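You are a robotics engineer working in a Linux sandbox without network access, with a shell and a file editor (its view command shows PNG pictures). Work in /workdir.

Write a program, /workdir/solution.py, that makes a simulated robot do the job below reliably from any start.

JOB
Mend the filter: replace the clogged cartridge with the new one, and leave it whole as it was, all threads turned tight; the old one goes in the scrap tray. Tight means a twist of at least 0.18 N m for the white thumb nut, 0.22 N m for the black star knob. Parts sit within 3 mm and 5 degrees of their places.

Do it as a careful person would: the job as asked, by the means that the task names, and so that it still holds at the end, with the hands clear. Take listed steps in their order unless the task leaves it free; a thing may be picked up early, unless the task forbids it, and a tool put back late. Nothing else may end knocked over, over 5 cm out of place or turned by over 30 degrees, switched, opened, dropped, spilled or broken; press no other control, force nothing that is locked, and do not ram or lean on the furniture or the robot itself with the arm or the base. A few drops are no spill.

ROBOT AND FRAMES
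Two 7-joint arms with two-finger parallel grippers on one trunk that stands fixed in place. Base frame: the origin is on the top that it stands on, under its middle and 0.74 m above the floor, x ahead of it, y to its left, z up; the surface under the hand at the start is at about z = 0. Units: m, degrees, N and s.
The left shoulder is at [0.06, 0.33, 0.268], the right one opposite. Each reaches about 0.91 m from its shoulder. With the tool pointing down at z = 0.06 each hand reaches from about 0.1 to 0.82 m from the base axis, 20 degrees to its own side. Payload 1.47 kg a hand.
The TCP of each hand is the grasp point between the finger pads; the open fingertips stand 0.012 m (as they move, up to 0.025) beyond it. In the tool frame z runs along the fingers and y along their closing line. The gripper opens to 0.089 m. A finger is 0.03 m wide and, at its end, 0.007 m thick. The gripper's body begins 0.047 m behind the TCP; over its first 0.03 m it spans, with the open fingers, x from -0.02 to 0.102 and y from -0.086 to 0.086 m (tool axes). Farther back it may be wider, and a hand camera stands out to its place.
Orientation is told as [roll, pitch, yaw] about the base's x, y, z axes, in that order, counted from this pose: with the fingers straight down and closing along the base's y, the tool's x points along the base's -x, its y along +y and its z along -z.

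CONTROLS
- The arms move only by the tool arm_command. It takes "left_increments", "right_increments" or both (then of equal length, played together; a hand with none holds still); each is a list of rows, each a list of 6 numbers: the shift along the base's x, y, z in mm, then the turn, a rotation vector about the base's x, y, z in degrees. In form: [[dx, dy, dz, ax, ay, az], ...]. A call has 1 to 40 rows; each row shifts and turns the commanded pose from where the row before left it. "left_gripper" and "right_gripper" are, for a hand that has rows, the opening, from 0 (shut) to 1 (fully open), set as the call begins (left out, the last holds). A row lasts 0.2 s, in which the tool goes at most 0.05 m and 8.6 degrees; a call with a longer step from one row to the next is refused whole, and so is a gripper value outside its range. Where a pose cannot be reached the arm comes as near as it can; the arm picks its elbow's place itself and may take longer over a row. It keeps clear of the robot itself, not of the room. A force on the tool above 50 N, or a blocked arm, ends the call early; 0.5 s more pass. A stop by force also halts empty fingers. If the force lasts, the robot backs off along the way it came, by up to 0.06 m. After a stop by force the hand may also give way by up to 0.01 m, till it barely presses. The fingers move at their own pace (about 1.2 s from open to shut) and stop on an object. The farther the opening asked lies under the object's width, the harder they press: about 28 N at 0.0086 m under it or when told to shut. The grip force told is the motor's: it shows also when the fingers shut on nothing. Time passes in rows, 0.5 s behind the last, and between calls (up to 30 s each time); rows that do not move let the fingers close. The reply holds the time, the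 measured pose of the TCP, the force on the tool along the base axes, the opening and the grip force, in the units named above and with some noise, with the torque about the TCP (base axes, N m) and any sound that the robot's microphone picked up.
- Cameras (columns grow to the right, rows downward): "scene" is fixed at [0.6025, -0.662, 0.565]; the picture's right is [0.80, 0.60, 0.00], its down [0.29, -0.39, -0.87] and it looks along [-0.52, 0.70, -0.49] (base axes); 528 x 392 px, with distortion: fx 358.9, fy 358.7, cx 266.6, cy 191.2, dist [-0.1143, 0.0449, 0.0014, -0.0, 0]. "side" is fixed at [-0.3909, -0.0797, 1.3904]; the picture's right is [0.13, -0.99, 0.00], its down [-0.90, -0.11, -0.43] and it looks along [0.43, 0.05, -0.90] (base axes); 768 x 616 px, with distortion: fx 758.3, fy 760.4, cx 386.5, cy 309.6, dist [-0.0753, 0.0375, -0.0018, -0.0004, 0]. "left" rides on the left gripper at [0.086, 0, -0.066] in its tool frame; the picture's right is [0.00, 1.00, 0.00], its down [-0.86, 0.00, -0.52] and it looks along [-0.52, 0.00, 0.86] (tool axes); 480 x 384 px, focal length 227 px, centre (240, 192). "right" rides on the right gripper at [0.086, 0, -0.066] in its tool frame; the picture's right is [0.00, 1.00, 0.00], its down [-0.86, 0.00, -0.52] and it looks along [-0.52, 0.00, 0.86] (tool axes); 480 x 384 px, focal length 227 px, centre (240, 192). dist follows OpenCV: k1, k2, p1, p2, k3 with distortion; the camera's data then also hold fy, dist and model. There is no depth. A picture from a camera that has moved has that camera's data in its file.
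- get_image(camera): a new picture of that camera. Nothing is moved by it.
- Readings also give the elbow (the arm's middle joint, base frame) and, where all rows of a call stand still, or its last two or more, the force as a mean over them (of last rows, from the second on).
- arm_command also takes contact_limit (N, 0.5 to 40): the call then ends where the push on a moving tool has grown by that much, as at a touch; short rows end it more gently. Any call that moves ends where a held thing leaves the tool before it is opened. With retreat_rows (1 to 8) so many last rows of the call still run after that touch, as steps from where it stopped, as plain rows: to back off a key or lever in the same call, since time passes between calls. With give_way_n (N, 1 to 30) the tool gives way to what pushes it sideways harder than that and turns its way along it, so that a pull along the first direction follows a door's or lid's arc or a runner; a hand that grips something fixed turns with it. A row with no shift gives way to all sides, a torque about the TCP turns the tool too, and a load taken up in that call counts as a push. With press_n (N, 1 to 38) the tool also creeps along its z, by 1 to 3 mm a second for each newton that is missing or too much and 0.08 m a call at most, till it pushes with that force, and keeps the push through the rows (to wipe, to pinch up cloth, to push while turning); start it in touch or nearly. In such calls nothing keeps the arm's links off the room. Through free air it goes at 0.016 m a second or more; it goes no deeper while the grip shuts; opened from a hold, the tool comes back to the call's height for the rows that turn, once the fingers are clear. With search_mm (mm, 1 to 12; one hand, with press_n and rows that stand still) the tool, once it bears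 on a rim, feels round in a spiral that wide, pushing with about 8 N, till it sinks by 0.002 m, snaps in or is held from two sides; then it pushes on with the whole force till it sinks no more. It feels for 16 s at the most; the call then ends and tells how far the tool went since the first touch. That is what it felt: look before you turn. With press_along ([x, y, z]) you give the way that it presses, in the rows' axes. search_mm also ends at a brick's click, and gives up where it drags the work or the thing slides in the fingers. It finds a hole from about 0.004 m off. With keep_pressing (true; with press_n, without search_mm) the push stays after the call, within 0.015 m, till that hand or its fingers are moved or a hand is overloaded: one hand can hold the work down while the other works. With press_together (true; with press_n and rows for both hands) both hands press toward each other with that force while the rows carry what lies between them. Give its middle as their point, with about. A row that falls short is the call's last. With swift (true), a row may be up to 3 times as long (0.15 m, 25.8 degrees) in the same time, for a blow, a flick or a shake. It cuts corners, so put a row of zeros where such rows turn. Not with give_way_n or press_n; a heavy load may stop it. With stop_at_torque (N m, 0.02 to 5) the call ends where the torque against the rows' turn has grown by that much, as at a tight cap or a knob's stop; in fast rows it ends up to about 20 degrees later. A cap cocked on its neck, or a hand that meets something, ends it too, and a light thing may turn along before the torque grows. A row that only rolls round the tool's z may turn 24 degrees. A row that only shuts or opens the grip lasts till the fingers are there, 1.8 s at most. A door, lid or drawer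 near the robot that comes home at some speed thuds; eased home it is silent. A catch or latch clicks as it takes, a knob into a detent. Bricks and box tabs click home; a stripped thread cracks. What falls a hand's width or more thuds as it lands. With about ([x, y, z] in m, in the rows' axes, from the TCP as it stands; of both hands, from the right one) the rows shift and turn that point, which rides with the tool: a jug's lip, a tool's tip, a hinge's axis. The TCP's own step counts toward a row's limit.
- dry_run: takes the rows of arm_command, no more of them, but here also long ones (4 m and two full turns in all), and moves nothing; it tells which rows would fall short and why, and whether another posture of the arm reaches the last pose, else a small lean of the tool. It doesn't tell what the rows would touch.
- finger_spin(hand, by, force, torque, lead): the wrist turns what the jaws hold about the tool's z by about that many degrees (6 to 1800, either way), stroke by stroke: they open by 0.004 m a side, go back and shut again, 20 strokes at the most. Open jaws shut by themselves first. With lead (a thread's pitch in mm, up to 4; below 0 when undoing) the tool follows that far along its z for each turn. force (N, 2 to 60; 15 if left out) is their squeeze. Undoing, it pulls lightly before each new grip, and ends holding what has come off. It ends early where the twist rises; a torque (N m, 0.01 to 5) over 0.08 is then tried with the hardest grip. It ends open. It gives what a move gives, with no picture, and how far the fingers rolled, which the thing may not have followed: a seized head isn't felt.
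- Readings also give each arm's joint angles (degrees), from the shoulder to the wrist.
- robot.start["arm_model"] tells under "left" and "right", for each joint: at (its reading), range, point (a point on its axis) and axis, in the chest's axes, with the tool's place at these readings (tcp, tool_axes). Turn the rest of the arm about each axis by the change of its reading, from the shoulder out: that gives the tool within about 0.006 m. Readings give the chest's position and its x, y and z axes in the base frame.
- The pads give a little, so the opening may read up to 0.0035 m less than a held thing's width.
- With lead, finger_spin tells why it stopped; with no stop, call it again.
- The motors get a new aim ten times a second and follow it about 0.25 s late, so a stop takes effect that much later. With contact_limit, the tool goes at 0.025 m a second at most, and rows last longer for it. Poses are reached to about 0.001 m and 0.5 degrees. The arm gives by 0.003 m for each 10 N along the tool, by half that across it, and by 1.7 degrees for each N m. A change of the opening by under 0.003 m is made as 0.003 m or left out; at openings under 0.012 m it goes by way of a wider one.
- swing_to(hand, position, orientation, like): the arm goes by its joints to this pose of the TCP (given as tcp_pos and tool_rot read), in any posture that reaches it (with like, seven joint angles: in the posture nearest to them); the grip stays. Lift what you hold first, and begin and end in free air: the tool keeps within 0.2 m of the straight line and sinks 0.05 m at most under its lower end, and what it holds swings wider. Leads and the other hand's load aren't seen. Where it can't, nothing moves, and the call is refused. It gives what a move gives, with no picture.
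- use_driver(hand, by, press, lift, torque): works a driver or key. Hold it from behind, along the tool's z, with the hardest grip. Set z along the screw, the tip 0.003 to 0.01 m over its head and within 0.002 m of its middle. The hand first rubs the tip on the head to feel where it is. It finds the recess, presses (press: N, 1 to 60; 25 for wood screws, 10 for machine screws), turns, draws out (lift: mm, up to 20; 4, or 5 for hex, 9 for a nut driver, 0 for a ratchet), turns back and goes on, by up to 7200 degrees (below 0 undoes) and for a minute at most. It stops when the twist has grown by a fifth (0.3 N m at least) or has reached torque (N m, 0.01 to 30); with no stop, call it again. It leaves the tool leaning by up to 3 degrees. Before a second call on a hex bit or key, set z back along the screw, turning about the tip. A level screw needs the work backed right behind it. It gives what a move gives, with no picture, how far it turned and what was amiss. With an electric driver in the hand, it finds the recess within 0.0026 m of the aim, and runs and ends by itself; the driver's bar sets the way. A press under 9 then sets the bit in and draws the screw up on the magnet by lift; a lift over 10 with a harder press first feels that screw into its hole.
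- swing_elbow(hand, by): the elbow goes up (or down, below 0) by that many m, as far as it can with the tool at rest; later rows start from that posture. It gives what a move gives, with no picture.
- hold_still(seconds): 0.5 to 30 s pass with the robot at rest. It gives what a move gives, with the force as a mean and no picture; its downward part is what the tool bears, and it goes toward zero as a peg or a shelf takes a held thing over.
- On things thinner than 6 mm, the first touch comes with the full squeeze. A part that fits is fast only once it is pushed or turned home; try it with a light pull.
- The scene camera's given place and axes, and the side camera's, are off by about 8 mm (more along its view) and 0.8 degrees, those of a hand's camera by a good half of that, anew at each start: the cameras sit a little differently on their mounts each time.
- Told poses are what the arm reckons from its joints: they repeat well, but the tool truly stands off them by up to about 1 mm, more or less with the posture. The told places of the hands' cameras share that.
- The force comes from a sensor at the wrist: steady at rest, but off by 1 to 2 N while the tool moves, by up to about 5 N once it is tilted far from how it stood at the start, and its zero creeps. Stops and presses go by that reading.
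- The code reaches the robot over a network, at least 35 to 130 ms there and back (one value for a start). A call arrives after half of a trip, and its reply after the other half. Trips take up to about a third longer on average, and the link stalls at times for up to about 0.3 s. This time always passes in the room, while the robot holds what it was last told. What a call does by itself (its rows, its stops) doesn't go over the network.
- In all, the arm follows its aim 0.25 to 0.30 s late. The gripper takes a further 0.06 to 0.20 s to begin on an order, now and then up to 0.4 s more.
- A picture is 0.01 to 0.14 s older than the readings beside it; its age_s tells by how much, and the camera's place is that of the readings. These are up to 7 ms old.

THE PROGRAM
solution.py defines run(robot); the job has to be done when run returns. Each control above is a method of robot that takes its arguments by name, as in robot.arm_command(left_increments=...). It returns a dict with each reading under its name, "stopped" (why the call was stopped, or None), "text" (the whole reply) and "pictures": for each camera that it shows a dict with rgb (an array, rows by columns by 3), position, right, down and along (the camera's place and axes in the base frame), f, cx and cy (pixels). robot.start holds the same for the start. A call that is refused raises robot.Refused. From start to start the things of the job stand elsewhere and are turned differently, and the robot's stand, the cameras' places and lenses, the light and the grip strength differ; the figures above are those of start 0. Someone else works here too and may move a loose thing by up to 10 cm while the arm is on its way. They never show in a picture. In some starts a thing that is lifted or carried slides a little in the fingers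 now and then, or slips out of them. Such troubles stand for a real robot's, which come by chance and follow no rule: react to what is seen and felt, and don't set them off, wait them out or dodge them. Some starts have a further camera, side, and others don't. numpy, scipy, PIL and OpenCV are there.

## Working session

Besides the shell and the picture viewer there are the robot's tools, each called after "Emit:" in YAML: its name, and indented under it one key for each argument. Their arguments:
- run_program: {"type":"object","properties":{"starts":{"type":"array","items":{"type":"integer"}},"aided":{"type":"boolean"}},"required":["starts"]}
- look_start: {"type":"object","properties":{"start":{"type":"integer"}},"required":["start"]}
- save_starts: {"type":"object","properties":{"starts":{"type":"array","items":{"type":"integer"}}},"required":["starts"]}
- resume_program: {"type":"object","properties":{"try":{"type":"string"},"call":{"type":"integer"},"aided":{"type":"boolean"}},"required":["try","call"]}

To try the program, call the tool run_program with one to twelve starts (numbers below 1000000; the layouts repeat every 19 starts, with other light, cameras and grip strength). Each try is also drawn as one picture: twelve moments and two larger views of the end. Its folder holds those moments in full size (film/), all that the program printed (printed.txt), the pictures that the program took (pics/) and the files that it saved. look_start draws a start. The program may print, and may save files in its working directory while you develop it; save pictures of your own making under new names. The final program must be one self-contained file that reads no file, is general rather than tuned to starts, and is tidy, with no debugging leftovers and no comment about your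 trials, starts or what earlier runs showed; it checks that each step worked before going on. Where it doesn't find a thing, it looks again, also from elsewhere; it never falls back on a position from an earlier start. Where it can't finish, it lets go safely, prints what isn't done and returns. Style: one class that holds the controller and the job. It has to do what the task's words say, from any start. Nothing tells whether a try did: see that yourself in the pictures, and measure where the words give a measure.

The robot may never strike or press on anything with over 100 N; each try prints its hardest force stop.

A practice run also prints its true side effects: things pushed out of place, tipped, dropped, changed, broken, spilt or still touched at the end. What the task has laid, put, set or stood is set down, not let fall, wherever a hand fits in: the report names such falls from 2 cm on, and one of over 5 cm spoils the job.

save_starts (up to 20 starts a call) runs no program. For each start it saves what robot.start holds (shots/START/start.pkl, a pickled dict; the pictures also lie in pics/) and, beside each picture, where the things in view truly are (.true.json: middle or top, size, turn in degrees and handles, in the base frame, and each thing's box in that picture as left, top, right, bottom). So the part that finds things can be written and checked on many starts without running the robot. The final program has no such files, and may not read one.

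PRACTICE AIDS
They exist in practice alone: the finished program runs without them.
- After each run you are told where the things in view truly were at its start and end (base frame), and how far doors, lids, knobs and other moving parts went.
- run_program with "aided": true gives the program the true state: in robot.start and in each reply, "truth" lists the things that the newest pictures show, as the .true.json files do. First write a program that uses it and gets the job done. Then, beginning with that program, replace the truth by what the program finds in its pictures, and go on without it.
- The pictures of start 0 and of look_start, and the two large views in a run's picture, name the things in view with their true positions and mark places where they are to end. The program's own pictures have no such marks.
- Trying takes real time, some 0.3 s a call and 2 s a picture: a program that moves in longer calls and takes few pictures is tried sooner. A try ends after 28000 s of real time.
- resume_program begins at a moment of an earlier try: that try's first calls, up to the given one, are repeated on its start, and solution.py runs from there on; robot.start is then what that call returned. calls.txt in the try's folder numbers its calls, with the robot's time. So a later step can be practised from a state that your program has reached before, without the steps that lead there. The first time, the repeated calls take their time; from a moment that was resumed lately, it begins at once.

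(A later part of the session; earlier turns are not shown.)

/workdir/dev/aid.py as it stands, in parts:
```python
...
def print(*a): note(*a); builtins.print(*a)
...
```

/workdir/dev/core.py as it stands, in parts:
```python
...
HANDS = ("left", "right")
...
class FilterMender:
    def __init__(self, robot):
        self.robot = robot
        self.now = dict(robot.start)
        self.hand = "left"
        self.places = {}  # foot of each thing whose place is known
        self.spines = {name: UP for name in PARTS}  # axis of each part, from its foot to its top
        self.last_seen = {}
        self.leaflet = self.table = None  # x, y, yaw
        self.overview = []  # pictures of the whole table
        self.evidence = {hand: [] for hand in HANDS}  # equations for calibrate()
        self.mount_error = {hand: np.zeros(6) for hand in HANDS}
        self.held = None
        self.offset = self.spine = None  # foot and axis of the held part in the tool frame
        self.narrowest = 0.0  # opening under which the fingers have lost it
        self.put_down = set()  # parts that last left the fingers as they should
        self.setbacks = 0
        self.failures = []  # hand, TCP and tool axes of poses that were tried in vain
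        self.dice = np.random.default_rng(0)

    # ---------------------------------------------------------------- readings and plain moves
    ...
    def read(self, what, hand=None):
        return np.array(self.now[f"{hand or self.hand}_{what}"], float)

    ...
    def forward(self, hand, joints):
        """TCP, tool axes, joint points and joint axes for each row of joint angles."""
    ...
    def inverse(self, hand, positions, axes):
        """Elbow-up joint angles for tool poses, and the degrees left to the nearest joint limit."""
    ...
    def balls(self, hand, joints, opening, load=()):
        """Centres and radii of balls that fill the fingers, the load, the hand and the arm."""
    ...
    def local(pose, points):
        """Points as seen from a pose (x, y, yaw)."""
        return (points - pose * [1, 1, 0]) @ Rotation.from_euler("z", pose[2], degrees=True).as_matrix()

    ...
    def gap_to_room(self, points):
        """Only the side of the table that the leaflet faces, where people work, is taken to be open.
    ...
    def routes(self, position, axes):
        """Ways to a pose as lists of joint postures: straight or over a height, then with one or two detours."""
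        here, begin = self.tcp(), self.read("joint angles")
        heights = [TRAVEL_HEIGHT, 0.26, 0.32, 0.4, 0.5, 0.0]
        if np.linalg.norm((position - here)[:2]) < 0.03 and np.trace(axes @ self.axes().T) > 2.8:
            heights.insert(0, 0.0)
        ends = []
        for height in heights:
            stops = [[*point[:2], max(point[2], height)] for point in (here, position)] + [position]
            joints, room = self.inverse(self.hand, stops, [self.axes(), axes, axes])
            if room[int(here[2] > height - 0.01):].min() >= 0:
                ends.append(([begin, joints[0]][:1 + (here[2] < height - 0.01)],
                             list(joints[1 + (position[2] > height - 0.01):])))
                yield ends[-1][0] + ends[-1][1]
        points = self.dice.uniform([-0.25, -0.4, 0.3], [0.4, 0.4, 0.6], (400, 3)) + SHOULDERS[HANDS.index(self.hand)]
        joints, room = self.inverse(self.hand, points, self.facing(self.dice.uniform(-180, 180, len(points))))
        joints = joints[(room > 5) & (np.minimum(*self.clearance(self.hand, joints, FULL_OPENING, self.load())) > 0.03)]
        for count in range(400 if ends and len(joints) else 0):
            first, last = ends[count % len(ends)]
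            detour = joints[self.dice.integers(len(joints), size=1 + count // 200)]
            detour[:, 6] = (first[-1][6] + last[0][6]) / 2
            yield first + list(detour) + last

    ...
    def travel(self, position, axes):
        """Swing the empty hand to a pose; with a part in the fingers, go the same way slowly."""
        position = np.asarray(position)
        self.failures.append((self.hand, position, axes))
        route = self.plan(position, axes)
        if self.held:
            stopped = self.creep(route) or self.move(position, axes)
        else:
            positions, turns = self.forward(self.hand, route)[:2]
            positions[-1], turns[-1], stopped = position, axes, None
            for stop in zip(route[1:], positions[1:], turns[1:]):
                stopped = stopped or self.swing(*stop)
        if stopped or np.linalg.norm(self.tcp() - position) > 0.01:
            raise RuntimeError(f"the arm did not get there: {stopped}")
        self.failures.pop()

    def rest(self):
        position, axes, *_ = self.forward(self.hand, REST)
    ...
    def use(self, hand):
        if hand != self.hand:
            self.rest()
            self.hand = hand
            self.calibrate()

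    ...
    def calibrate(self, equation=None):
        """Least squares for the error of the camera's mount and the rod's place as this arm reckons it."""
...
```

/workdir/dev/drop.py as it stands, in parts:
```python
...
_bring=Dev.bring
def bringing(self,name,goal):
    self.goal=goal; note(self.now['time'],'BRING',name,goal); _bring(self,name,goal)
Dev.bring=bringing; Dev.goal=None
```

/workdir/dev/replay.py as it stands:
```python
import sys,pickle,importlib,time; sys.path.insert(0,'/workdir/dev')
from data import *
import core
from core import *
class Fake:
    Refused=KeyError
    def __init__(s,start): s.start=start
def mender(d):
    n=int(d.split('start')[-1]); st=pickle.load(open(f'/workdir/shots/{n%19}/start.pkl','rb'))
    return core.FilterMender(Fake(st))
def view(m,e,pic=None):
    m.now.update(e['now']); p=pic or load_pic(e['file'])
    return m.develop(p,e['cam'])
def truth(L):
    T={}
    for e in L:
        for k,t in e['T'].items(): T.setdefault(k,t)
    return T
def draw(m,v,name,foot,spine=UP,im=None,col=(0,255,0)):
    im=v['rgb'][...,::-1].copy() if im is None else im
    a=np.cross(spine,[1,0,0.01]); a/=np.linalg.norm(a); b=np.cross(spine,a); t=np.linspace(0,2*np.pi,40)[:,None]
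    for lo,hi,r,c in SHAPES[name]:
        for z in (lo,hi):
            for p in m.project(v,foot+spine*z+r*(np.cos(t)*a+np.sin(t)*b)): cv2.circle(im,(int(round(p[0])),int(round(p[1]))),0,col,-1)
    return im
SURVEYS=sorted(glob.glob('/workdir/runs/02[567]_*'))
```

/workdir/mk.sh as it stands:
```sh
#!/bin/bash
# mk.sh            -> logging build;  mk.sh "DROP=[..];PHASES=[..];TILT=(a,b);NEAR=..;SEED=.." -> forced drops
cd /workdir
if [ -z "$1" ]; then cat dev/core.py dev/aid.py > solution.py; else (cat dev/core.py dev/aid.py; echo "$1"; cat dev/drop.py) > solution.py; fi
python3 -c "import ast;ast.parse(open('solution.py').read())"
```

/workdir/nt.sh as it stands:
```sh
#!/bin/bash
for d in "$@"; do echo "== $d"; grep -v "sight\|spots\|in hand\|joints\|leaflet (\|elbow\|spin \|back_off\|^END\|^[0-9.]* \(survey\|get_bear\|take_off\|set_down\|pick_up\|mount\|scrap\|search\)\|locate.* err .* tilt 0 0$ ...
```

```bash
cd /workdir && python3 - <<'E'
s=open('dev/core.py').read()
def rep(a,b):
    global s
    assert s.count(a)==1,(s.count(a),a); s=s.replace(a,b)
rep('''        self.dice = np.random.default_rng(0)
''','''        self.way_back = []  # joint postures of the last route, in reverse
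        self.dice = np.random.default_rng(0)
''')
rep('''        points = self.dice.uniform([-0.25, -0.4, 0.3]''','''        for first, last in ends:
            yield first[:1] + self.way_back + last
        points = self.dice.uniform([-0.25, -0.4, 0.3]''')
rep('''        """Ways to a pose as lists of joint postures: straight or over a height, then with one or two detours."""''','''        """Ways to a pose as lists of joint postures: straight or over a height, by the way back, or with detours."""''')
rep('''        self.failures.pop()
''','''        self.failures.pop()
        self.way_back = route[-2::-1]
''')
rep('''            self.hand = hand
            self.calibrate()''','''            self.hand, self.way_back = hand, []
            self.calibrate()''')
open('dev/core.py','w').write(s)
s=open('dev/drop.py').read()
s=s.replace("_bring(self,name,goal)\n","_bring(self,name,goal)\n    if (name,goal)==globals().get('STOP'): raise LookupError('TEST OVER')\n")
open('dev/drop.py','w').write(s)
E
awk 'length>120{print FILENAME": "FNR": "length}' dev/core.py; ./mk.sh "DROP=['bell'];PHASES=['off'];TILT=(12,35);NEAR=0.12;SEED=5;STOP=('bell','table')"
```

```text
(no output)
```

Emit:
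run_program:
  starts: [1,2,3,4,5,6,7,8,9,11,13,17]
  aided: true

```text
start 1: the program ran to its end; ended at 419 s after 128 calls; force stops 0; side effects: none; picture: runs/037_start1/film.png
truly, at the start (base frame, m): cartridge middle [0.256, -0.177, 0.03], turned 70.0 degrees; clear filter bell middle [0.22, -0.03, 0.091], turned -90.0 degrees; white thumb nut middle [0.22, -0.03, 0.104], turned -90.0 degrees; black star knob middle [0.22, -0.03, 0.161], turned -90.0 degrees; clogged cartridge middle [0.22, -0.03, 0.064], turned -90.0 degrees; filter scrap top [0.24, 0.305, 0.004], turned -90.0 degrees; leaflet middle [0.481, -0.262, 0.133], turned -86.0 degrees; scrap tray middle [0.24, 0.305, 0.015], turned -90.0 degrees
truly, at the end (base frame, m): cartridge middle [0.256, -0.177, 0.03], turned 70.0 degrees; clear filter bell middle [0.441, 0.042, 0.057], turned -154.0 degrees; white thumb nut middle [0.22, -0.03, 0.104], turned -90.0 degrees; black star knob middle [0.347, 0.126, 0.017], turned 139.0 degrees; clogged cartridge middle [0.22, -0.03, 0.064], turned -90.0 degrees; filter scrap top [0.235, 0.307, 0.004], turned -92.0 degrees
Stopped: TEST OVER. Not done: bell to the table, nut to the table, old cartridge to the tray, new cartridge to the filter, nut to the filter, bell to the filter, knob to the filter

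start 2: the program ran to its end; ended at 557 s after 187 calls; force stops 0; side effects: none; picture: runs/037_start2/film.png
truly, at the start (base frame, m): cartridge middle [0.238, -0.319, 0.03], turned 156.0 degrees; clear filter bell middle [0.22, -0.03, 0.091], turned -90.0 degrees; white thumb nut middle [0.22, -0.03, 0.104], turned -90.0 degrees; black star knob middle [0.22, -0.03, 0.161], turned -90.0 degrees; clogged cartridge middle [0.22, -0.03, 0.064], turned -90.0 degrees; filter scrap top [0.24, 0.305, 0.004], turned -90.0 degrees; leaflet middle [0.47, -0.115, 0.133], turned -94.0 degrees; scrap tray middle [0.24, 0.305, 0.015], turned -90.0 degrees
truly, at the end (base frame, m): cartridge middle [0.238, -0.319, 0.03], turned 156.0 degrees; clear filter bell middle [0.096, 0.148, 0.057], turned -7.0 degrees; white thumb nut middle [0.22, -0.03, 0.104], turned -90.0 degrees; black star knob middle [0.296, 0.119, 0.014], turned 94.0 degrees; clogged cartridge middle [0.22, -0.03, 0.064], turned -90.0 degrees; filter scrap top [0.233, 0.31, 0.004], turned -93.0 degrees
Stopped: TEST OVER. Not done: bell to the table, nut to the table, old cartridge to the tray, new cartridge to the filter, nut to the filter, bell to the filter, knob to the filter

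start 3: the program ran to its end; ended at 527 s after 196 calls; force stops 0; side effects: none; picture: runs/037_start3/film.png
truly, at the start (base frame, m): cartridge middle [0.182, -0.316, 0.03], turned 140.0 degrees; clear filter bell middle [0.22, -0.03, 0.091], turned -90.0 degrees; white thumb nut middle [0.22, -0.03, 0.104], turned -90.0 degrees; black star knob middle [0.22, -0.03, 0.161], turned -90.0 degrees; clogged cartridge middle [0.22, -0.03, 0.064], turned -90.0 degrees; filter scrap top [0.24, 0.305, 0.004], turned -90.0 degrees; leaflet middle [0.462, -0.34, 0.133], turned -108.0 degrees; scrap tray middle [0.24, 0.305, 0.015], turned -90.0 degrees
truly, at the end (base frame, m): cartridge middle [0.182, -0.316, 0.03], turned 140.0 degrees; clear filter bell middle [0.472, 0.022, 0.057], turned 18.0 degrees; white thumb nut middle [0.22, -0.03, 0.104], turned -90.0 degrees; black star knob middle [0.346, 0.119, 0.014], turned 123.0 degrees; clogged cartridge middle [0.22, -0.03, 0.064], turned -90.0 degrees; filter scrap top [0.24, 0.305, 0.004], turned -90.0 degrees
Stopped: TEST OVER. Not done: bell to the table, nut to the table, old cartridge to the tray, new cartridge to the filter, nut to the filter, bell to the filter, knob to the filter

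start 4: the program ran to its end; ended at 345 s after 89 calls; force stops 0; side effects: none; picture: runs/037_start4/film.png
truly, at the start (base frame, m): cartridge middle [0.248, 0.069, 0.03], turned 3.0 degrees; clear filter bell middle [0.177, -0.064, 0.091], turned 135.0 degrees; white thumb nut middle [0.177, -0.064, 0.104], turned 135.0 degrees; black star knob middle [0.177, -0.064, 0.161], turned 135.0 degrees; clogged cartridge middle [0.177, -0.064, 0.064], turned 135.0 degrees; filter scrap top [0.4, -0.315, 0.004], turned 135.0 degrees; scrap tray middle [0.4, -0.315, 0.015], turned 135.0 degrees
truly, at the end (base frame, m): cartridge middle [0.248, 0.069, 0.03], turned 3.0 degrees; clear filter bell middle [0.346, 0.056, 0.057], turned 159.0 degrees; white thumb nut middle [0.177, -0.064, 0.104], turned 135.0 degrees; black star knob middle [0.377, -0.088, 0.014], turned -26.0 degrees; clogged cartridge middle [0.177, -0.064, 0.064], turned 135.0 degrees; filter scrap top [0.4, -0.315, 0.004], turned 135.0 degrees
Stopped: TEST OVER. Not done: bell to the table, nut to the table, old cartridge to the tray, new cartridge to the filter, nut to the filter, bell to the filter, knob to the filter

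start 5: the program ran to its end; ended at 432 s after 138 calls; force stops 0; side effects: none; picture: runs/037_start5/film.png
truly, at the start (base frame, m): cartridge middle [0.215, -0.269, 0.03], turned -119.0 degrees; clear filter bell middle [0.22, -0.03, 0.091], turned -90.0 degrees; white thumb nut middle [0.22, -0.03, 0.104], turned -90.0 degrees; black star knob middle [0.22, -0.03, 0.161], turned -90.0 degrees; clogged cartridge middle [0.22, -0.03, 0.064], turned -90.0 degrees; filter scrap top [0.24, 0.305, 0.004], turned -90.0 degrees; leaflet middle [0.479, -0.108, 0.133], turned -94.0 degrees; scrap tray middle [0.24, 0.305, 0.015], turned -90.0 degrees
truly, at the end (base frame, m): cartridge middle [0.202, -0.282, 0.03], turned -122.0 degrees; clear filter bell middle [0.371, 0.199, 0.057], turned 115.0 degrees; white thumb nut middle [0.22, -0.03, 0.104], turned -90.0 degrees; black star knob middle [0.472, 0.216, 0.014], turned -86.0 degrees; clogged cartridge middle [0.22, -0.03, 0.064], turned -90.0 degrees; filter scrap top [0.24, 0.305, 0.004], turned -90.0 degrees
Stopped: TEST OVER. Not done: bell to the table, nut to the table, old cartridge to the tray, new cartridge to the filter, nut to the filter, bell to the filter, knob to the filter

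start 6: the program ran to its end; ended at 343 s after 90 calls; force stops 0; side effects: none; picture: runs/037_start6/film.png
truly, at the start (base frame, m): cartridge middle [0.255, -0.208, 0.03], turned -50.0 degrees; clear filter bell middle [0.22, -0.03, 0.091], turned -90.0 degrees; white thumb nut middle [0.22, -0.03, 0.104], turned -90.0 degrees; black star knob middle [0.22, -0.03, 0.161], turned -90.0 degrees; clogged cartridge middle [0.22, -0.03, 0.064], turned -90.0 degrees; filter scrap top [0.24, 0.305, 0.004], turned -90.0 degrees; leaflet middle [0.464, -0.34, 0.133], turned -82.0 degrees; scrap tray middle [0.24, 0.305, 0.015], turned -90.0 degrees
truly, at the end (base frame, m): cartridge middle [0.255, -0.208, 0.03], turned -50.0 degrees; clear filter bell middle [0.424, -0.054, 0.057], turned 59.0 degrees; white thumb nut middle [0.22, -0.03, 0.104], turned -90.0 degrees; black star knob middle [0.369, 0.095, 0.014], turned 122.0 degrees; clogged cartridge middle [0.22, -0.03, 0.064], turned -90.0 degrees; filter scrap top [0.24, 0.305, 0.004], turned -90.0 degrees
Stopped: TEST OVER. Not done: bell to the table, nut to the table, old cartridge to the tray, new cartridge to the filter, nut to the filter, bell to the filter, knob to the filter

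start 7: the program ran to its end; ended at 336 s after 83 calls; force stops 0; side effects: none; picture: runs/037_start7/film.png
truly, at the start (base frame, m): cartridge middle [0.193, -0.249, 0.03], turned -59.0 degrees; clear filter bell middle [0.22, -0.03, 0.091], turned -90.0 degrees; white thumb nut middle [0.22, -0.03, 0.104], turned -90.0 degrees; black star knob middle [0.22, -0.03, 0.161], turned -90.0 degrees; clogged cartridge middle [0.22, -0.03, 0.064], turned -90.0 degrees; filter scrap top [0.24, 0.305, 0.004], turned -90.0 degrees; leaflet middle [0.481, -0.198, 0.133], turned -96.0 degrees
truly, at the end (base frame, m): cartridge middle [0.193, -0.249, 0.03], turned -59.0 degrees; clear filter bell middle [0.461, 0.111, 0.057], turned -44.0 degrees; white thumb nut middle [0.22, -0.03, 0.104], turned -90.0 degrees; black star knob middle [0.346, 0.119, 0.014], turned 122.0 degrees; clogged cartridge middle [0.22, -0.03, 0.064], turned -90.0 degrees; filter scrap top [0.24, 0.305, 0.004], turned -90.0 degrees
Stopped: TEST OVER. Not done: bell to the table, nut to the table, old cartridge to the tray, new cartridge to the filter, nut to the filter, bell to the filter, knob to the filter

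start 8: the program ran to its end; ended at 768 s after 327 calls; force stops 0; side effects: filter bell on the floor; picture: runs/037_start8/film.png
truly, at the start (base frame, m): cartridge middle [0.265, -0.12, 0.03], turned -121.0 degrees; clear filter bell middle [0.22, 0.02, 0.091], turned -90.0 degrees; white thumb nut middle [0.22, 0.02, 0.104], turned -90.0 degrees; black star knob middle [0.22, 0.02, 0.161], turned -90.0 degrees; clogged cartridge middle [0.22, 0.02, 0.064], turned -90.0 degrees; filter scrap top [0.24, 0.355, 0.004], turned -90.0 degrees; leaflet middle [0.493, -0.199, 0.133], turned -104.0 degrees; scrap tray middle [0.24, 0.355, 0.015], turned -90.0 degrees
truly, at the end (base frame, m): cartridge middle [0.265, -0.12, 0.03], turned -121.0 degrees; clear filter bell middle [0.891, -0.052, -0.697], turned -128.0 degrees; white thumb nut middle [0.22, 0.02, 0.104], turned -90.0 degrees; black star knob middle [0.228, 0.234, 0.014], turned 100.0 degrees; clogged cartridge middle [0.22, 0.02, 0.064], turned -90.0 degrees; filter scrap top [0.24, 0.355, 0.004], turned -90.0 degrees
Stopped: the bell is nowhere to be seen. Not done: bell to the table, nut to the table, old cartridge to the tray, new cartridge to the filter, nut to the filter, bell to the filter, knob to the filter

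start 9: the program ran to its end; ended at 1110 s after 424 calls; force stops 0; side effects: none; picture: runs/037_start9/film.png
truly, at the start (base frame, m): cartridge middle [0.336, -0.159, 0.03], turned 90.0 degrees; clear filter bell middle [0.247, -0.078, 0.091], turned -45.0 degrees; white thumb nut middle [0.247, -0.078, 0.104], turned -45.0 degrees; black star knob middle [0.247, -0.078, 0.161], turned -45.0 degrees; clogged cartridge middle [0.247, -0.078, 0.064], turned -45.0 degrees; filter scrap top [0.025, 0.173, 0.004], turned -45.0 degrees; leaflet middle [0.489, 0.025, 0.133], turned -37.0 degrees
truly, at the end (base frame, m): cartridge middle [0.336, -0.159, 0.03], turned 90.0 degrees; clear filter bell middle [0.455, -0.234, 0.057], turned 118.0 degrees; white thumb nut middle [0.247, -0.078, 0.104], turned -45.0 degrees; black star knob middle [0.322, -0.302, 0.014], turned -47.0 degrees; clogged cartridge middle [0.247, -0.078, 0.064], turned -45.0 degrees; filter scrap top [0.021, 0.179, 0.004], turned -46.0 degrees
Stopped: TEST OVER. Not done: bell to the table, nut to the table, old cartridge to the tray, new cartridge to the filter, nut to the filter, bell to the filter, knob to the filter

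start 11: the program ran to its end; ended at 444 s after 131 calls; force stops 0; side effects: none; picture: runs/037_start11/film.png
truly, at the start (base frame, m): cartridge middle [0.271, -0.145, 0.03], turned -101.0 degrees; clear filter bell middle [0.22, -0.03, 0.091], turned -90.0 degrees; white thumb nut middle [0.22, -0.03, 0.104], turned -90.0 degrees; black star knob middle [0.22, -0.03, 0.161], turned -90.0 degrees; clogged cartridge middle [0.22, -0.03, 0.064], turned -90.0 degrees; filter scrap top [0.24, 0.305, 0.004], turned -90.0 degrees; leaflet middle [0.504, -0.178, 0.133], turned -103.0 degrees; scrap tray middle [0.24, 0.305, 0.015], turned -90.0 degrees
truly, at the end (base frame, m): cartridge middle [0.271, -0.145, 0.03], turned -101.0 degrees; clear filter bell middle [0.115, 0.149, 0.057], turned -28.0 degrees; white thumb nut middle [0.22, -0.03, 0.104], turned -90.0 degrees; black star knob middle [0.345, 0.12, 0.014], turned 123.0 degrees; clogged cartridge middle [0.22, -0.03, 0.064], turned -90.0 degrees; filter scrap top [0.24, 0.305, 0.004], turned -90.0 degrees
Stopped: TEST OVER. Not done: bell to the table, nut to the table, old cartridge to the tray, new cartridge to the filter, nut to the filter, bell to the filter, knob to the filter

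start 13: the program ran to its end; ended at 453 s after 148 calls; force stops 0; side effects: none; picture: runs/037_start13/film.png
truly, at the start (base frame, m): cartridge middle [0.358, -0.32, 0.03], turned -16.0 degrees; clear filter bell middle [0.247, -0.078, 0.091], turned -45.0 degrees; white thumb nut middle [0.247, -0.078, 0.104], turned -45.0 degrees; black star knob middle [0.247, -0.078, 0.161], turned -45.0 degrees; clogged cartridge middle [0.247, -0.078, 0.064], turned -45.0 degrees; filter scrap top [0.025, 0.173, 0.004], turned -45.0 degrees; leaflet middle [0.565, -0.059, 0.133], turned -61.0 degrees
truly, at the end (base frame, m): cartridge middle [0.358, -0.32, 0.03], turned -16.0 degrees; clear filter bell middle [0.173, 0.069, 0.057], turned -117.0 degrees; white thumb nut middle [0.247, -0.078, 0.104], turned -45.0 degrees; black star knob middle [0.298, 0.097, 0.014], turned -25.0 degrees; clogged cartridge middle [0.247, -0.078, 0.064], turned -45.0 degrees; filter scrap top [0.025, 0.173, 0.004], turned -45.0 degrees
Stopped: TEST OVER. Not done: bell to the table, nut to the table, old cartridge to the tray, new cartridge to the filter, nut to the filter, bell to the filter, knob to the filter

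start 17: the program ran to its end; ended at 426 s after 133 calls; force stops 0; side effects: none; picture: runs/037_start17/film.png
truly, at the start (base frame, m): cartridge middle [0.138, -0.198, 0.03], turned -174.0 degrees; clear filter bell middle [0.22, 0.02, 0.091], turned -90.0 degrees; white thumb nut middle [0.22, 0.02, 0.104], turned -90.0 degrees; black star knob middle [0.22, 0.02, 0.161], turned -90.0 degrees; clogged cartridge middle [0.22, 0.02, 0.064], turned -90.0 degrees; filter scrap top [0.24, 0.355, 0.004], turned -90.0 degrees; leaflet middle [0.436, -0.232, 0.133], turned -103.0 degrees; scrap tray middle [0.24, 0.355, 0.015], turned -90.0 degrees
truly, at the end (base frame, m): cartridge middle [0.138, -0.198, 0.03], turned -174.0 degrees; clear filter bell middle [0.45, 0.101, 0.057], turned 86.0 degrees; white thumb nut middle [0.22, 0.02, 0.104], turned -90.0 degrees; black star knob middle [0.322, 0.234, 0.019], turned 44.0 degrees; clogged cartridge middle [0.22, 0.02, 0.064], turned -90.0 degrees; filter scrap top [0.24, 0.355, 0.004], turned -90.0 degrees
Stopped: TEST OVER. Not done: bell to the table, nut to the table, old cartridge to the tray, new cartridge to the filter, nut to the filter, bell to the filter, knob to the filter
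```

```bash
cd /workdir; for s in 1 2 3 5 8 9 11 13 17; do W=170 ./nt.sh runs/037_start$s | grep  "==\|TROUBLE\|FOUND\|FORCED\|STOPPED\|MOVED clear" | grep -v "forced drop\|search the" | sed 's/ \+/ /g' | cut -c1-150; done | head -90
```

```text
== runs/037_start1
 301.9 FORCED DROP bell [0.4697 0.0699 0.2597] 14
 319.5 FOUND bell [0.3794 0.3117 0.045 ] [-0.5507 -0.8347 0. ] err [-0.7 -0.5 2. ] tilt 90 90
 403.3 FOUND bell [0.4405 0.0419 0.0007] [-0. -0. 1.] err [-0.5 -0.1 0.2] tilt 0 0
== runs/037_start2
 312.5 FORCED DROP bell [0.3984 0.1937 0.2275] 13
 332.1 FOUND bell [0.2565 0.3744 0.0912] [ 0.0022 -0.7431 -0.6691] err [ 1.6 -0.6 0.4] tilt 132 132
 451.4 FOUND bell [-0.0319 0.1408 0.0425] [0.9831 0.1832 0. ] err [-2.3 -2.8 -0.5] tilt 90 90
 540.5 FOUND bell [ 0.0931 0.145 -0.001 ] [0. 0. 1.] err [-2.9 -3. -1.5] tilt 0 0
== runs/037_start3
 301.4 FORCED DROP bell [ 0.4206 -0.0049 0.2731] 27
 362.7 FOUND bell [ 0.5905 -0.0046 0.0436] [ 0.1601 -0.9871 0. ] err [ 1.5 -2.3 0.6] tilt 90 90
 439.1 FOUND bell [0.4682 0.0216 0.0441] [-0.6154 -0.7882 0. ] err [1.5 1.1 1.1] tilt 90 90
 509.0 FOUND bell [0.4723 0.0222 0.0004] [0. 0. 1.] err [ 0.3 0.2 -0.1] tilt 0 0
== runs/037_start5
 303.5 FORCED DROP bell [0.3185 0.0512 0.2881] 32
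 325.5 FOUND bell [ 0.2995 -0.2807 0.042 ] [-0.6919 0.722 0. ] err [-0.6 0.1 -0. ] tilt 90 90
 419.0 FOUND bell [ 0.3717 0.1998 -0.0017] [0. 0. 1.] err [ 0.7 0.8 -2.2] tilt 0 0
== runs/037_start8
 299.2 FORCED DROP bell [0.4733 0.1424 0.2277] 21
 304.8 MOVED clear filter bell [0.275, 0.198, 0.049] [0.264, 0.189, 0.049] 132 tcp [0.5005 0.1892 0.2466]
 319.6 FOUND bell [0.2341 0.2163 0.0873] [ 0.5352 -0.5156 -0.6691] err [ 0.3 -1.9 0.5] tilt 132 132
TROUBLE pick_up the bell cannot be reached
TROUBLE pick_up the bell cannot be reached
 461.8 FOUND bell [0.2332 0.2155 0.0867] [ 0.5464 -0.5037 -0.6691] err [ 0. -2. -0.1] tilt 132 132
TROUBLE pick_up the bell is not where it should be
 567.2 FOUND bell [0.233 0.215 0.0865] [ 0.5505 -0.4992 -0.6691] err [ 0.1 -2.2 -0.3] tilt 132 132
TROUBLE pick_up the bell is not where it should be
 663.3 FOUND bell [0.2332 0.2157 0.0867] [ 0.5485 -0.5014 -0.6691] err [ 0.2 -1.6 -0.1] tilt 132 132
TROUBLE set_down the bell slipped out of the fingers
== runs/037_start9
 348.0 FORCED DROP bell [0.249 0.0836 0.2595] 29
 677.8 FOUND bell [0.073 0.0751 0.1146] [-0.1206 0.1364 -0.9833] err [-0.8 0.8 1.1] tilt 170 171
 729.4 arm_command STOPPED stopped in row 23 (left hand): the arm was blocked (forearm on something outside); the commanded pose is now the measured o
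TROUBLE set_down the arm did not get there: stopped in row 23 (left hand): the arm was blocked (forearm on something outside); the commanded pose is n
 820.1 FOUND bell [0.2206 0.1983 0.0409] [0.3742 0.9274 0. ] err [-1.3 1.7 -2.1] tilt 90 90
 1096.4 FOUND bell [ 0.4537 -0.2341 -0.0005] [0. 0. 1.] err [-1.3 -0.1 -1. ] tilt 0 0
== runs/037_start11
 313.2 FORCED DROP bell [0.445 0.1461 0.1641] 33
 342.6 FOUND bell [0.6767 0.2714 0.044 ] [-0.8485 -0.5292 0. ] err [-1.2 -0.5 1. ] tilt 90 89
 430.7 FOUND bell [ 0.1149 0.1469 -0.0019] [0. 0. 1.] err [-0.1 -2.1 -2.4] tilt 0 0
== runs/037_start13
 314.9 FORCED DROP bell [ 0.3989 -0.1554 0.1967] 17
 359.1 FOUND bell [ 0.4337 -0.1994 0.04 ] [ 0.5135 -0.8581 0. ] err [-1.3 -2.9 -3. ] tilt 90 90
 439.0 FOUND bell [ 0.1735 0.0667 -0.0008] [0. 0. 1.] err [ 0.5 -2.3 -1.3] tilt 0 0
== runs/037_start17
 298.6 FORCED DROP bell [0.4713 0.0922 0.1954] 17
 335.8 FOUND bell [0.374 0.1945 0.0881] [-0.6793 -0.3014 -0.6691] err [-1.3 -1.5 1.3] tilt 132 132
 412.4 FOUND bell [0.4501 0.0999 0.0008] [0. 0. 1.] err [ 0.1 -1.1 0.3] tilt 0 0
```

```bash
cd /workdir && sed 's/ \+/ /g' runs/037_start8/notes.txt | awk '/FORCED/{f=1} f' | grep -v "spots\|search\|back_off" | cut -c1-160 | head -42; echo; sed 's/ \+/ /g' runs/037_start9/notes.txt | awk '/FORCED/{f=1} f' | grep -v "search\|back_off" | cut -c1-230 | head -44 | cut -c1-170; grep -h "leaflet (" runs/037_start9/notes.txt
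```

```text
 299.2 FORCED DROP bell [0.4733 0.1424 0.2277] 21
TROUBLE set_down forced drop
 302.0 MOVED black star knob [0.344, 0.168, 0.014] [0.234, 0.23, 0.014] 180 tcp [0.52 0.1151 0.2465]
 304.8 MOVED clear filter bell [0.275, 0.198, 0.049] [0.264, 0.189, 0.049] 132 tcp [0.5005 0.1892 0.2466]
 319.6 examine bell [0.3004 0.1625 0.0236] [171.8 0.38] [0.2341 0.2163 0.0873] [ 0.54 -0.52 -0.67] tilt 132 [[0.264, 0.189, 0.049], 132]
 319.6 FOUND bell [0.2341 0.2163 0.0873] [ 0.5352 -0.5156 -0.6691] err [ 0.3 -1.9 0.5] tilt 132 132
319.6 pick_up left None ('bell',)
TROUBLE pick_up the bell cannot be reached
319.6 pick_up left None ('bell',)
TROUBLE pick_up the bell cannot be reached
 350.3 examine bell [0.282 0.1715 0.0203] [181.55 0.38] [0.2334 0.2151 0.087 ] [ 0.55 -0.5 -0.67] tilt 132 [[0.264, 0.189, 0.049], 132]
 372.8 examine bell [0.2402 0.2132 0.015 ] [155.07 0.33] [0.2295 0.214 0.0892] [ 0.58 -0.47 -0.67] tilt 132 [[0.264, 0.189, 0.049], 132]
 412.5 examine bell [0.2821 0.1717 0.0212] [181.7 0.38] [0.2332 0.2155 0.0867] [ 0.55 -0.5 -0.67] tilt 132 [[0.264, 0.189, 0.049], 132]
 435.9 examine bell [0.2393 0.2115 0.0181] [155.1 0.32] [0.2319 0.2152 0.0878] [ 0.56 -0.49 -0.67] tilt 132 [[0.264, 0.189, 0.049], 132]
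 461.8 examine bell [0.255 0.1874 0.103 ] [138.74 0.35] [0.2329 0.2151 0.0871] [ 0.55 -0.49 -0.67] tilt 132 [[0.264, 0.189, 0.049], 132]
 461.8 FOUND bell [0.2332 0.2155 0.0867] [ 0.5464 -0.5037 -0.6691] err [ 0. -2. -0.1] tilt 132 132
461.8 pick_up left None ('bell',)
 480.7 locate bell [0.41] err [-5.2 4.2 -0.1] tilt 132 132
 485.6 locate bell [0.35] [0.264, 0.189, 0.049] 132
TROUBLE pick_up the bell is not where it should be
 508.4 examine bell [0.2824 0.1707 0.0171] [183.34 0.38] [0.2332 0.2155 0.087 ] [ 0.55 -0.51 -0.67] tilt 132 [[0.264, 0.189, 0.049], 132]
 532.1 examine bell [0.2397 0.2086 0.023 ] [170.43 0.35] [0.2327 0.216 0.0875] [ 0.55 -0.5 -0.67] tilt 132 [[0.264, 0.189, 0.049], 132]
 553.8 examine bell [0.2565 0.1904 0.103 ] [165.37 0.38] [0.233 0.215 0.0865] [ 0.55 -0.5 -0.67] tilt 132 [[0.264, 0.189, 0.049], 132]
 567.2 FOUND bell [0.233 0.215 0.0865] [ 0.5505 -0.4992 -0.6691] err [ 0.1 -2.2 -0.3] tilt 132 132
567.2 pick_up left None ('bell',)
 574.2 locate bell [0.42] err [-5.8 4.8 -0.3] tilt 132 132
 579.1 locate bell [0.35] [0.264, 0.189, 0.049] 132
TROUBLE pick_up the bell is not where it should be
 601.6 examine bell [0.2832 0.171 0.0247] [181.24 0.37] [0.2301 0.2131 0.0889] [ 0.58 -0.46 -0.67] tilt 132 [[0.264, 0.189, 0.049], 132]
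 626.2 examine bell [0.2383 0.2129 0.0152] [157.21 0.33] [0.229 0.2132 0.0892] [ 0.58 -0.46 -0.67] tilt 132 [[0.264, 0.189, 0.049], 132]
 649.9 examine bell [0.2577 0.1926 0.103 ] [169.95 0.39] [0.2332 0.2157 0.0867] [ 0.55 -0.5 -0.67] tilt 132 [[0.264, 0.189, 0.049], 132]
 663.3 FOUND bell [0.2332 0.2157 0.0867] [ 0.5485 -0.5014 -0.6691] err [ 0.2 -1.6 -0.1] tilt 132 132
663.3 pick_up left None ('bell',)
 670.9 locate bell [0.41] err [-4.7 4. -0.1] tilt 132 132
 673.4 locate bell [0.36, 0.39] err [-0.7 0.5 -0.1] tilt 132 132
682.0 set_down left bell (array([0.4707, 0.1437, 0.0161]),)
 682.0 MOVED black star knob [0.234, 0.23, 0.014] [0.228, 0.234, 0.014] 180 tcp [0.3005 0.1563 0.0814]
 682.0 SLID before bell [-5.5 -0.1 -1. ] 132
 692.5 CALL FAILED arm_command the bell slipped out of the fingers [0.4572 0.1268 0.1662] thud
TROUBLE set_down the bell slipped out of the fingers
 694.3 HEARD thud, thud
 754.1 LONG PLAN 10 4 [0.127 0.0226 0.3862] [0.5281 0.1049 0.3862]

 348.0 FORCED DROP bell [0.249 0.0836 0.2595] 29
TROUBLE set_down forced drop
 355.8 MOVED scrap tray [0.025, 0.173, 0.015] [0.021, 0.179, 0.015] 0 tcp [0.2352 0.135 0.2467]
 358.6 spots bell [([63.0, 84.0, 27.0], 0.83), ([-78.0, -69.0, 21.0], 0.46)] [0.067, 0.082, 0.058]
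 374.3 examine bell [0.0628 0.084 0.0271] [157.04 0.33] [0.0717 0.0725 0.1169] [-0.09 0.16 -0.98] tilt 169 [[0.067, 0.082, 0.058], 171]
 392.8 examine bell [-0.0778 -0.0691 0.0209] [0. 0.] [-0.0957 -0.0918 0.0016] [ 0. -0. 1.] tilt 0 [[0.067, 0.082, 0.058], 171]
 402.9 examine bell [-0.044 -0.0551 0.0418] [24.35 0.18] [ 0.0159 -0.0012 0.0724] [-0.85 -0.01 -0.52] tilt 121 [[0.067, 0.082, 0.058], 171]
 417.9 spots bell [([66.0, 82.0, 32.0], 0.91), ([-155.0, 12.0, 25.0], 0.55)] [0.067, 0.082, 0.058]
 425.4 spots bell [([72.0, 82.0, 38.0], 0.89), ([108.0, 52.0, 103.0], 0.65)] [0.067, 0.082, 0.058]
 438.2 spots bell [([71.0, 82.0, 35.0], 0.88), ([108.0, 51.0, 103.0], 0.69)] [0.067, 0.082, 0.058]
 443.2 examine bell [0.0706 0.0824 0.0351] [165.85 0.35] [0.0725 0.0718 0.1177] [-0.09 0.16 -0.98] tilt 170 [[0.067, 0.082, 0.058], 171]
 458.3 examine bell [0.1078 0.0514 0.103 ] [129.53 0.35] [0.0731 0.0707 0.1143] [-0.12 0.19 -0.97] tilt 167 [[0.067, 0.082, 0.058], 171]
 458.3 LONG PLAN 276 9 [ 0.1278 -0.0232 0.2017] [-0.0896 0.0867 0.1156]
 489.9 examine bell [-0.0696 0.012 0.0169] [25.74 0.19] [-0.0573 -0.0252 0.0074] [-0.07 -0.21 0.97] tilt 13 [[0.067, 0.082, 0.058], 171]
 489.9 LONG PLAN 253 8 [-0.0896 0.0866 0.1157] [0.2629 0.0314 0.2464]
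 517.5 spots bell [([68.0, 84.0, 39.0], 0.84), ([84.0, 72.0, 103.0], 0.65)] [0.067, 0.082, 0.058]
 524.0 examine bell [0.0675 0.0836 0.0388] [164.39 0.35] [0.072 0.0728 0.1175] [-0.08 0.15 -0.99] tilt 170 [[0.067, 0.082, 0.058], 171]
 549.8 examine bell [0.0842 0.0724 0.103 ] [142.75 0.36] [0.073 0.0749 0.1149] [-0.12 0.14 -0.98] tilt 169 [[0.067, 0.082, 0.058], 171]
 576.9 spots bell [([67.0, 83.0, 37.0], 0.84), ([84.0, 70.0, 103.0], 0.7)] [0.067, 0.082, 0.058]
 585.7 examine bell [0.0666 0.0829 0.0371] [167.64 0.35] [0.0729 0.0719 0.1178] [-0.09 0.16 -0.98] tilt 170 [[0.067, 0.082, 0.058], 171]
 611.2 examine bell [0.0838 0.0696 0.103 ] [142.56 0.36] [0.073 0.0751 0.1146] [-0.12 0.14 -0.98] tilt 170 [[0.067, 0.082, 0.058], 171]
 623.7 LONG PLAN 146 7 [0.2895 0.31 0.6197] [-0.1005 0.087 0.1166]
 634.4 examine bell [-0.0804 0.0123 0.018 ] [7.2 0.16] [-0.0678 -0.031 0.0017] [0. 0. 1.] tilt 0 [[0.067, 0.082, 0.058], 171]
 634.4 LONG PLAN 150 9 [-0.1004 0.0869 0.1165] [ 0.3032 -0.0104 0.3862]
 654.9 spots bell [([64.0, 82.0, 32.0], 0.85), ([68.0, 69.0, 103.0], 0.75)] [0.067, 0.082, 0.058]
 654.9 LONG PLAN 334 8 [0.1549 0.0289 0.3857] [-0.2559 0.0197 0.1221]
 677.8 examine bell [-0.1812 -0.0003 0.0235] [19.95 0.2 ] [-0.0205 0.0424 0.0918] [-0.89 -0.44 0.16] tilt 81 [[0.067, 0.082, 0.058], 171]
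 677.8 FOUND bell [0.073 0.0751 0.1146] [-0.1206 0.1364 -0.9833] err [-0.8 0.8 1.1] tilt 170 171
677.8 pick_up left None ('bell',)
 690.4 LONG PLAN 243 7 [-0.1811 0.0769 0.1225] [0.1257 0.0773 0.2195]
 702.8 locate bell [0.36] err [0. 0.4 1.1] tilt 170 171
 705.2 locate bell [0.34, 0.36] err [0. 0.4 1.1] tilt 170 171
713.1 set_down left bell (array([0.2222, 0.1973, 0.0442]),)
 713.1 SLID before bell [ 3.8 -0.9 1.3] 169
 729.4 arm_command STOPPED stopped in row 23 (left hand): the arm was blocked (forearm on something outside); the commanded pose is now the measured one [0.2127 0.1507 0.
TROUBLE set_down the arm did not get there: stopped in row 23 (left hand): the arm was blocked (forearm on something outside); the commanded pose is now the measured one
729.4 set_down left bell (array([0.2222, 0.1973, 0.0442]),)
 729.4 in hand before bell [ 2.6 -2.1 -2.4] 104
 749.4 SLID after bell [ 0.4 -1. -3.3] 92
 749.4 joints [ 5.3 -11.1 75.1 155. -17.5 76.8 157.4]
 774.9 spots bell [([255.0, 300.0, 22.0], 0.86), ([271.0, 260.0, 103.0], 0.51)] [0.243, 0.249, 0.043]
 788.0 examine bell [0.2547 0.3004 0.0223] [167.29 0.33] [0.2224 0.1967 0.042 ] [0.35 0.94 0. ] tilt 90 [[0.243, 0.249, 0.043], 90]
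 820.1 examine bell [0.2714 0.2597 0.103 ] [150.77 0.37] [0.2206 0.1983 0.0409] [0.37 0.93 0. ] tilt 90 [[0.243, 0.249, 0.043], 90]
 820.1 FOUND bell [0.2206 0.1983 0.0409] [0.3742 0.9274 0. ] err [-1.3 1.7 -2.1] tilt 90 90
    36.1 leaflet (array([  0.2501,  -0.0719, 135.396 ]), np.float32(4.545378)) False
    36.1 leaflet (array([  0.4757,  -0.0004, -37.327 ]), np.float64(0.7118643059322792)) ([0.489, 0.025, 0.133], -37.0)
```

```bash
cd /workdir/dev && python3 - <<'E'
from replay import *
import json,re
np.set_printoptions(precision=3,suppress=True,linewidth=170)
for d,tt in (('/workdir/runs/037_start9',729.4),('/workdir/runs/036_start16',407.4)):
  L=[json.loads(l) for l in open(d+'/log.jsonl')]; m=mender(d)
  m.table=np.array([0.247,-0.078,315.0]); m.leaflet=np.array([0.4757,0,-37.3])
  for e in L:
    if abs(e['now']['time']-tt)<.2:
        m.now.update(e['now']); j=m.read('joint angles','left'); t,a,P,_=m.forward('left',j)
        print(j,t[0],'elbow',P[0,3],'local',m.local(m.table,P[0,3]),'wrist',P[0,5],m.local(m.table,P[0,5]))
        c,r=m.balls('left',j,0.03); print('  room',(m.gap_to_room(c)-r)[0,-8:], m.inverse('left',t,a)[0])
# nearest approach of the elbow to the ends in all logged states
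out={}
for d in sorted(glob.glob('/workdir/runs/03[45]_*')):
    L=[json.loads(l) for l in open(d+'/log.jsonl')]; m=mender(d); g=re.findall(r'leaflet \(array\(\[(.*?)\]',open(d+'/notes.txt').read()); tb=np.array(g[-2].split(','),float)
    x=[(np.abs(m.local(tb,np.array(e['now'][h+'_elbow']))[0]),e['now']['time']) for e in L for h in HANDS]
    print(d[-7:],int(d.split('start')[-1])%19,np.round(.625-max(x)[0],3),max(x)[1],end=' | ')
E
```

```text
[ 40.3 -33.3 -28.8 157.4  28.7  78.5 -80.8] [0.213 0.151 0.201] elbow [-0.017  0.428  0.538] local [-0.545  0.171  0.538] wrist [0.28  0.305 0.397] [-0.248  0.294  0.397]
  room [ 0.107  0.131  0.162  0.159  0.074 -0.01   0.052  0.114] [[  9.463 -28.631   0.    155.877  38.617  87.243 -92.072]]
[  11.6  -34.8  -12.5  160.4   37.4   87.5 -126.2] [0.213 0.171 0.212] elbow [-0.06   0.366  0.538] local [-0.531  0.097  0.538] wrist [0.261 0.342 0.399] [-0.287  0.307  0.399]
  room [0.083 0.118 0.17  0.146 0.075 0.004 0.059 0.114] [[  -1.96   -33.701    0.     159.641   41.241   92.195 -131.137]]
start20 1 0.168 0.0 | start28 9 0.102 646.0 | start29 10 0.081 19.8 | start32 13 0.107 19.3 | start33 14 0.183 12.8 | start34 15 0.151 0.0 | start35 16 0.093 19.4 | start36 17 0.175 0.0 | start37 18 0.164 658.2 | start38 0 0.122 0.0 | start39 1 0.15 657.9 | start40 2 0.2 18.7 | start41 3 0.182 18.2 | start43 5 0.184 17.8 | start44 6 0.132 0.0 | start45 7 0.196 559.0 | start46 8 0.128 0.0 | start47 9 0.108 19.1 | start48 10 0.102 18.7 | start49 11 0.127 326.2 | start50 12 0.202 0.0 | start51 13 0.09 19.0 | start52 14 0.2 18.2 | start53 15 0.185 0.0 | 
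```

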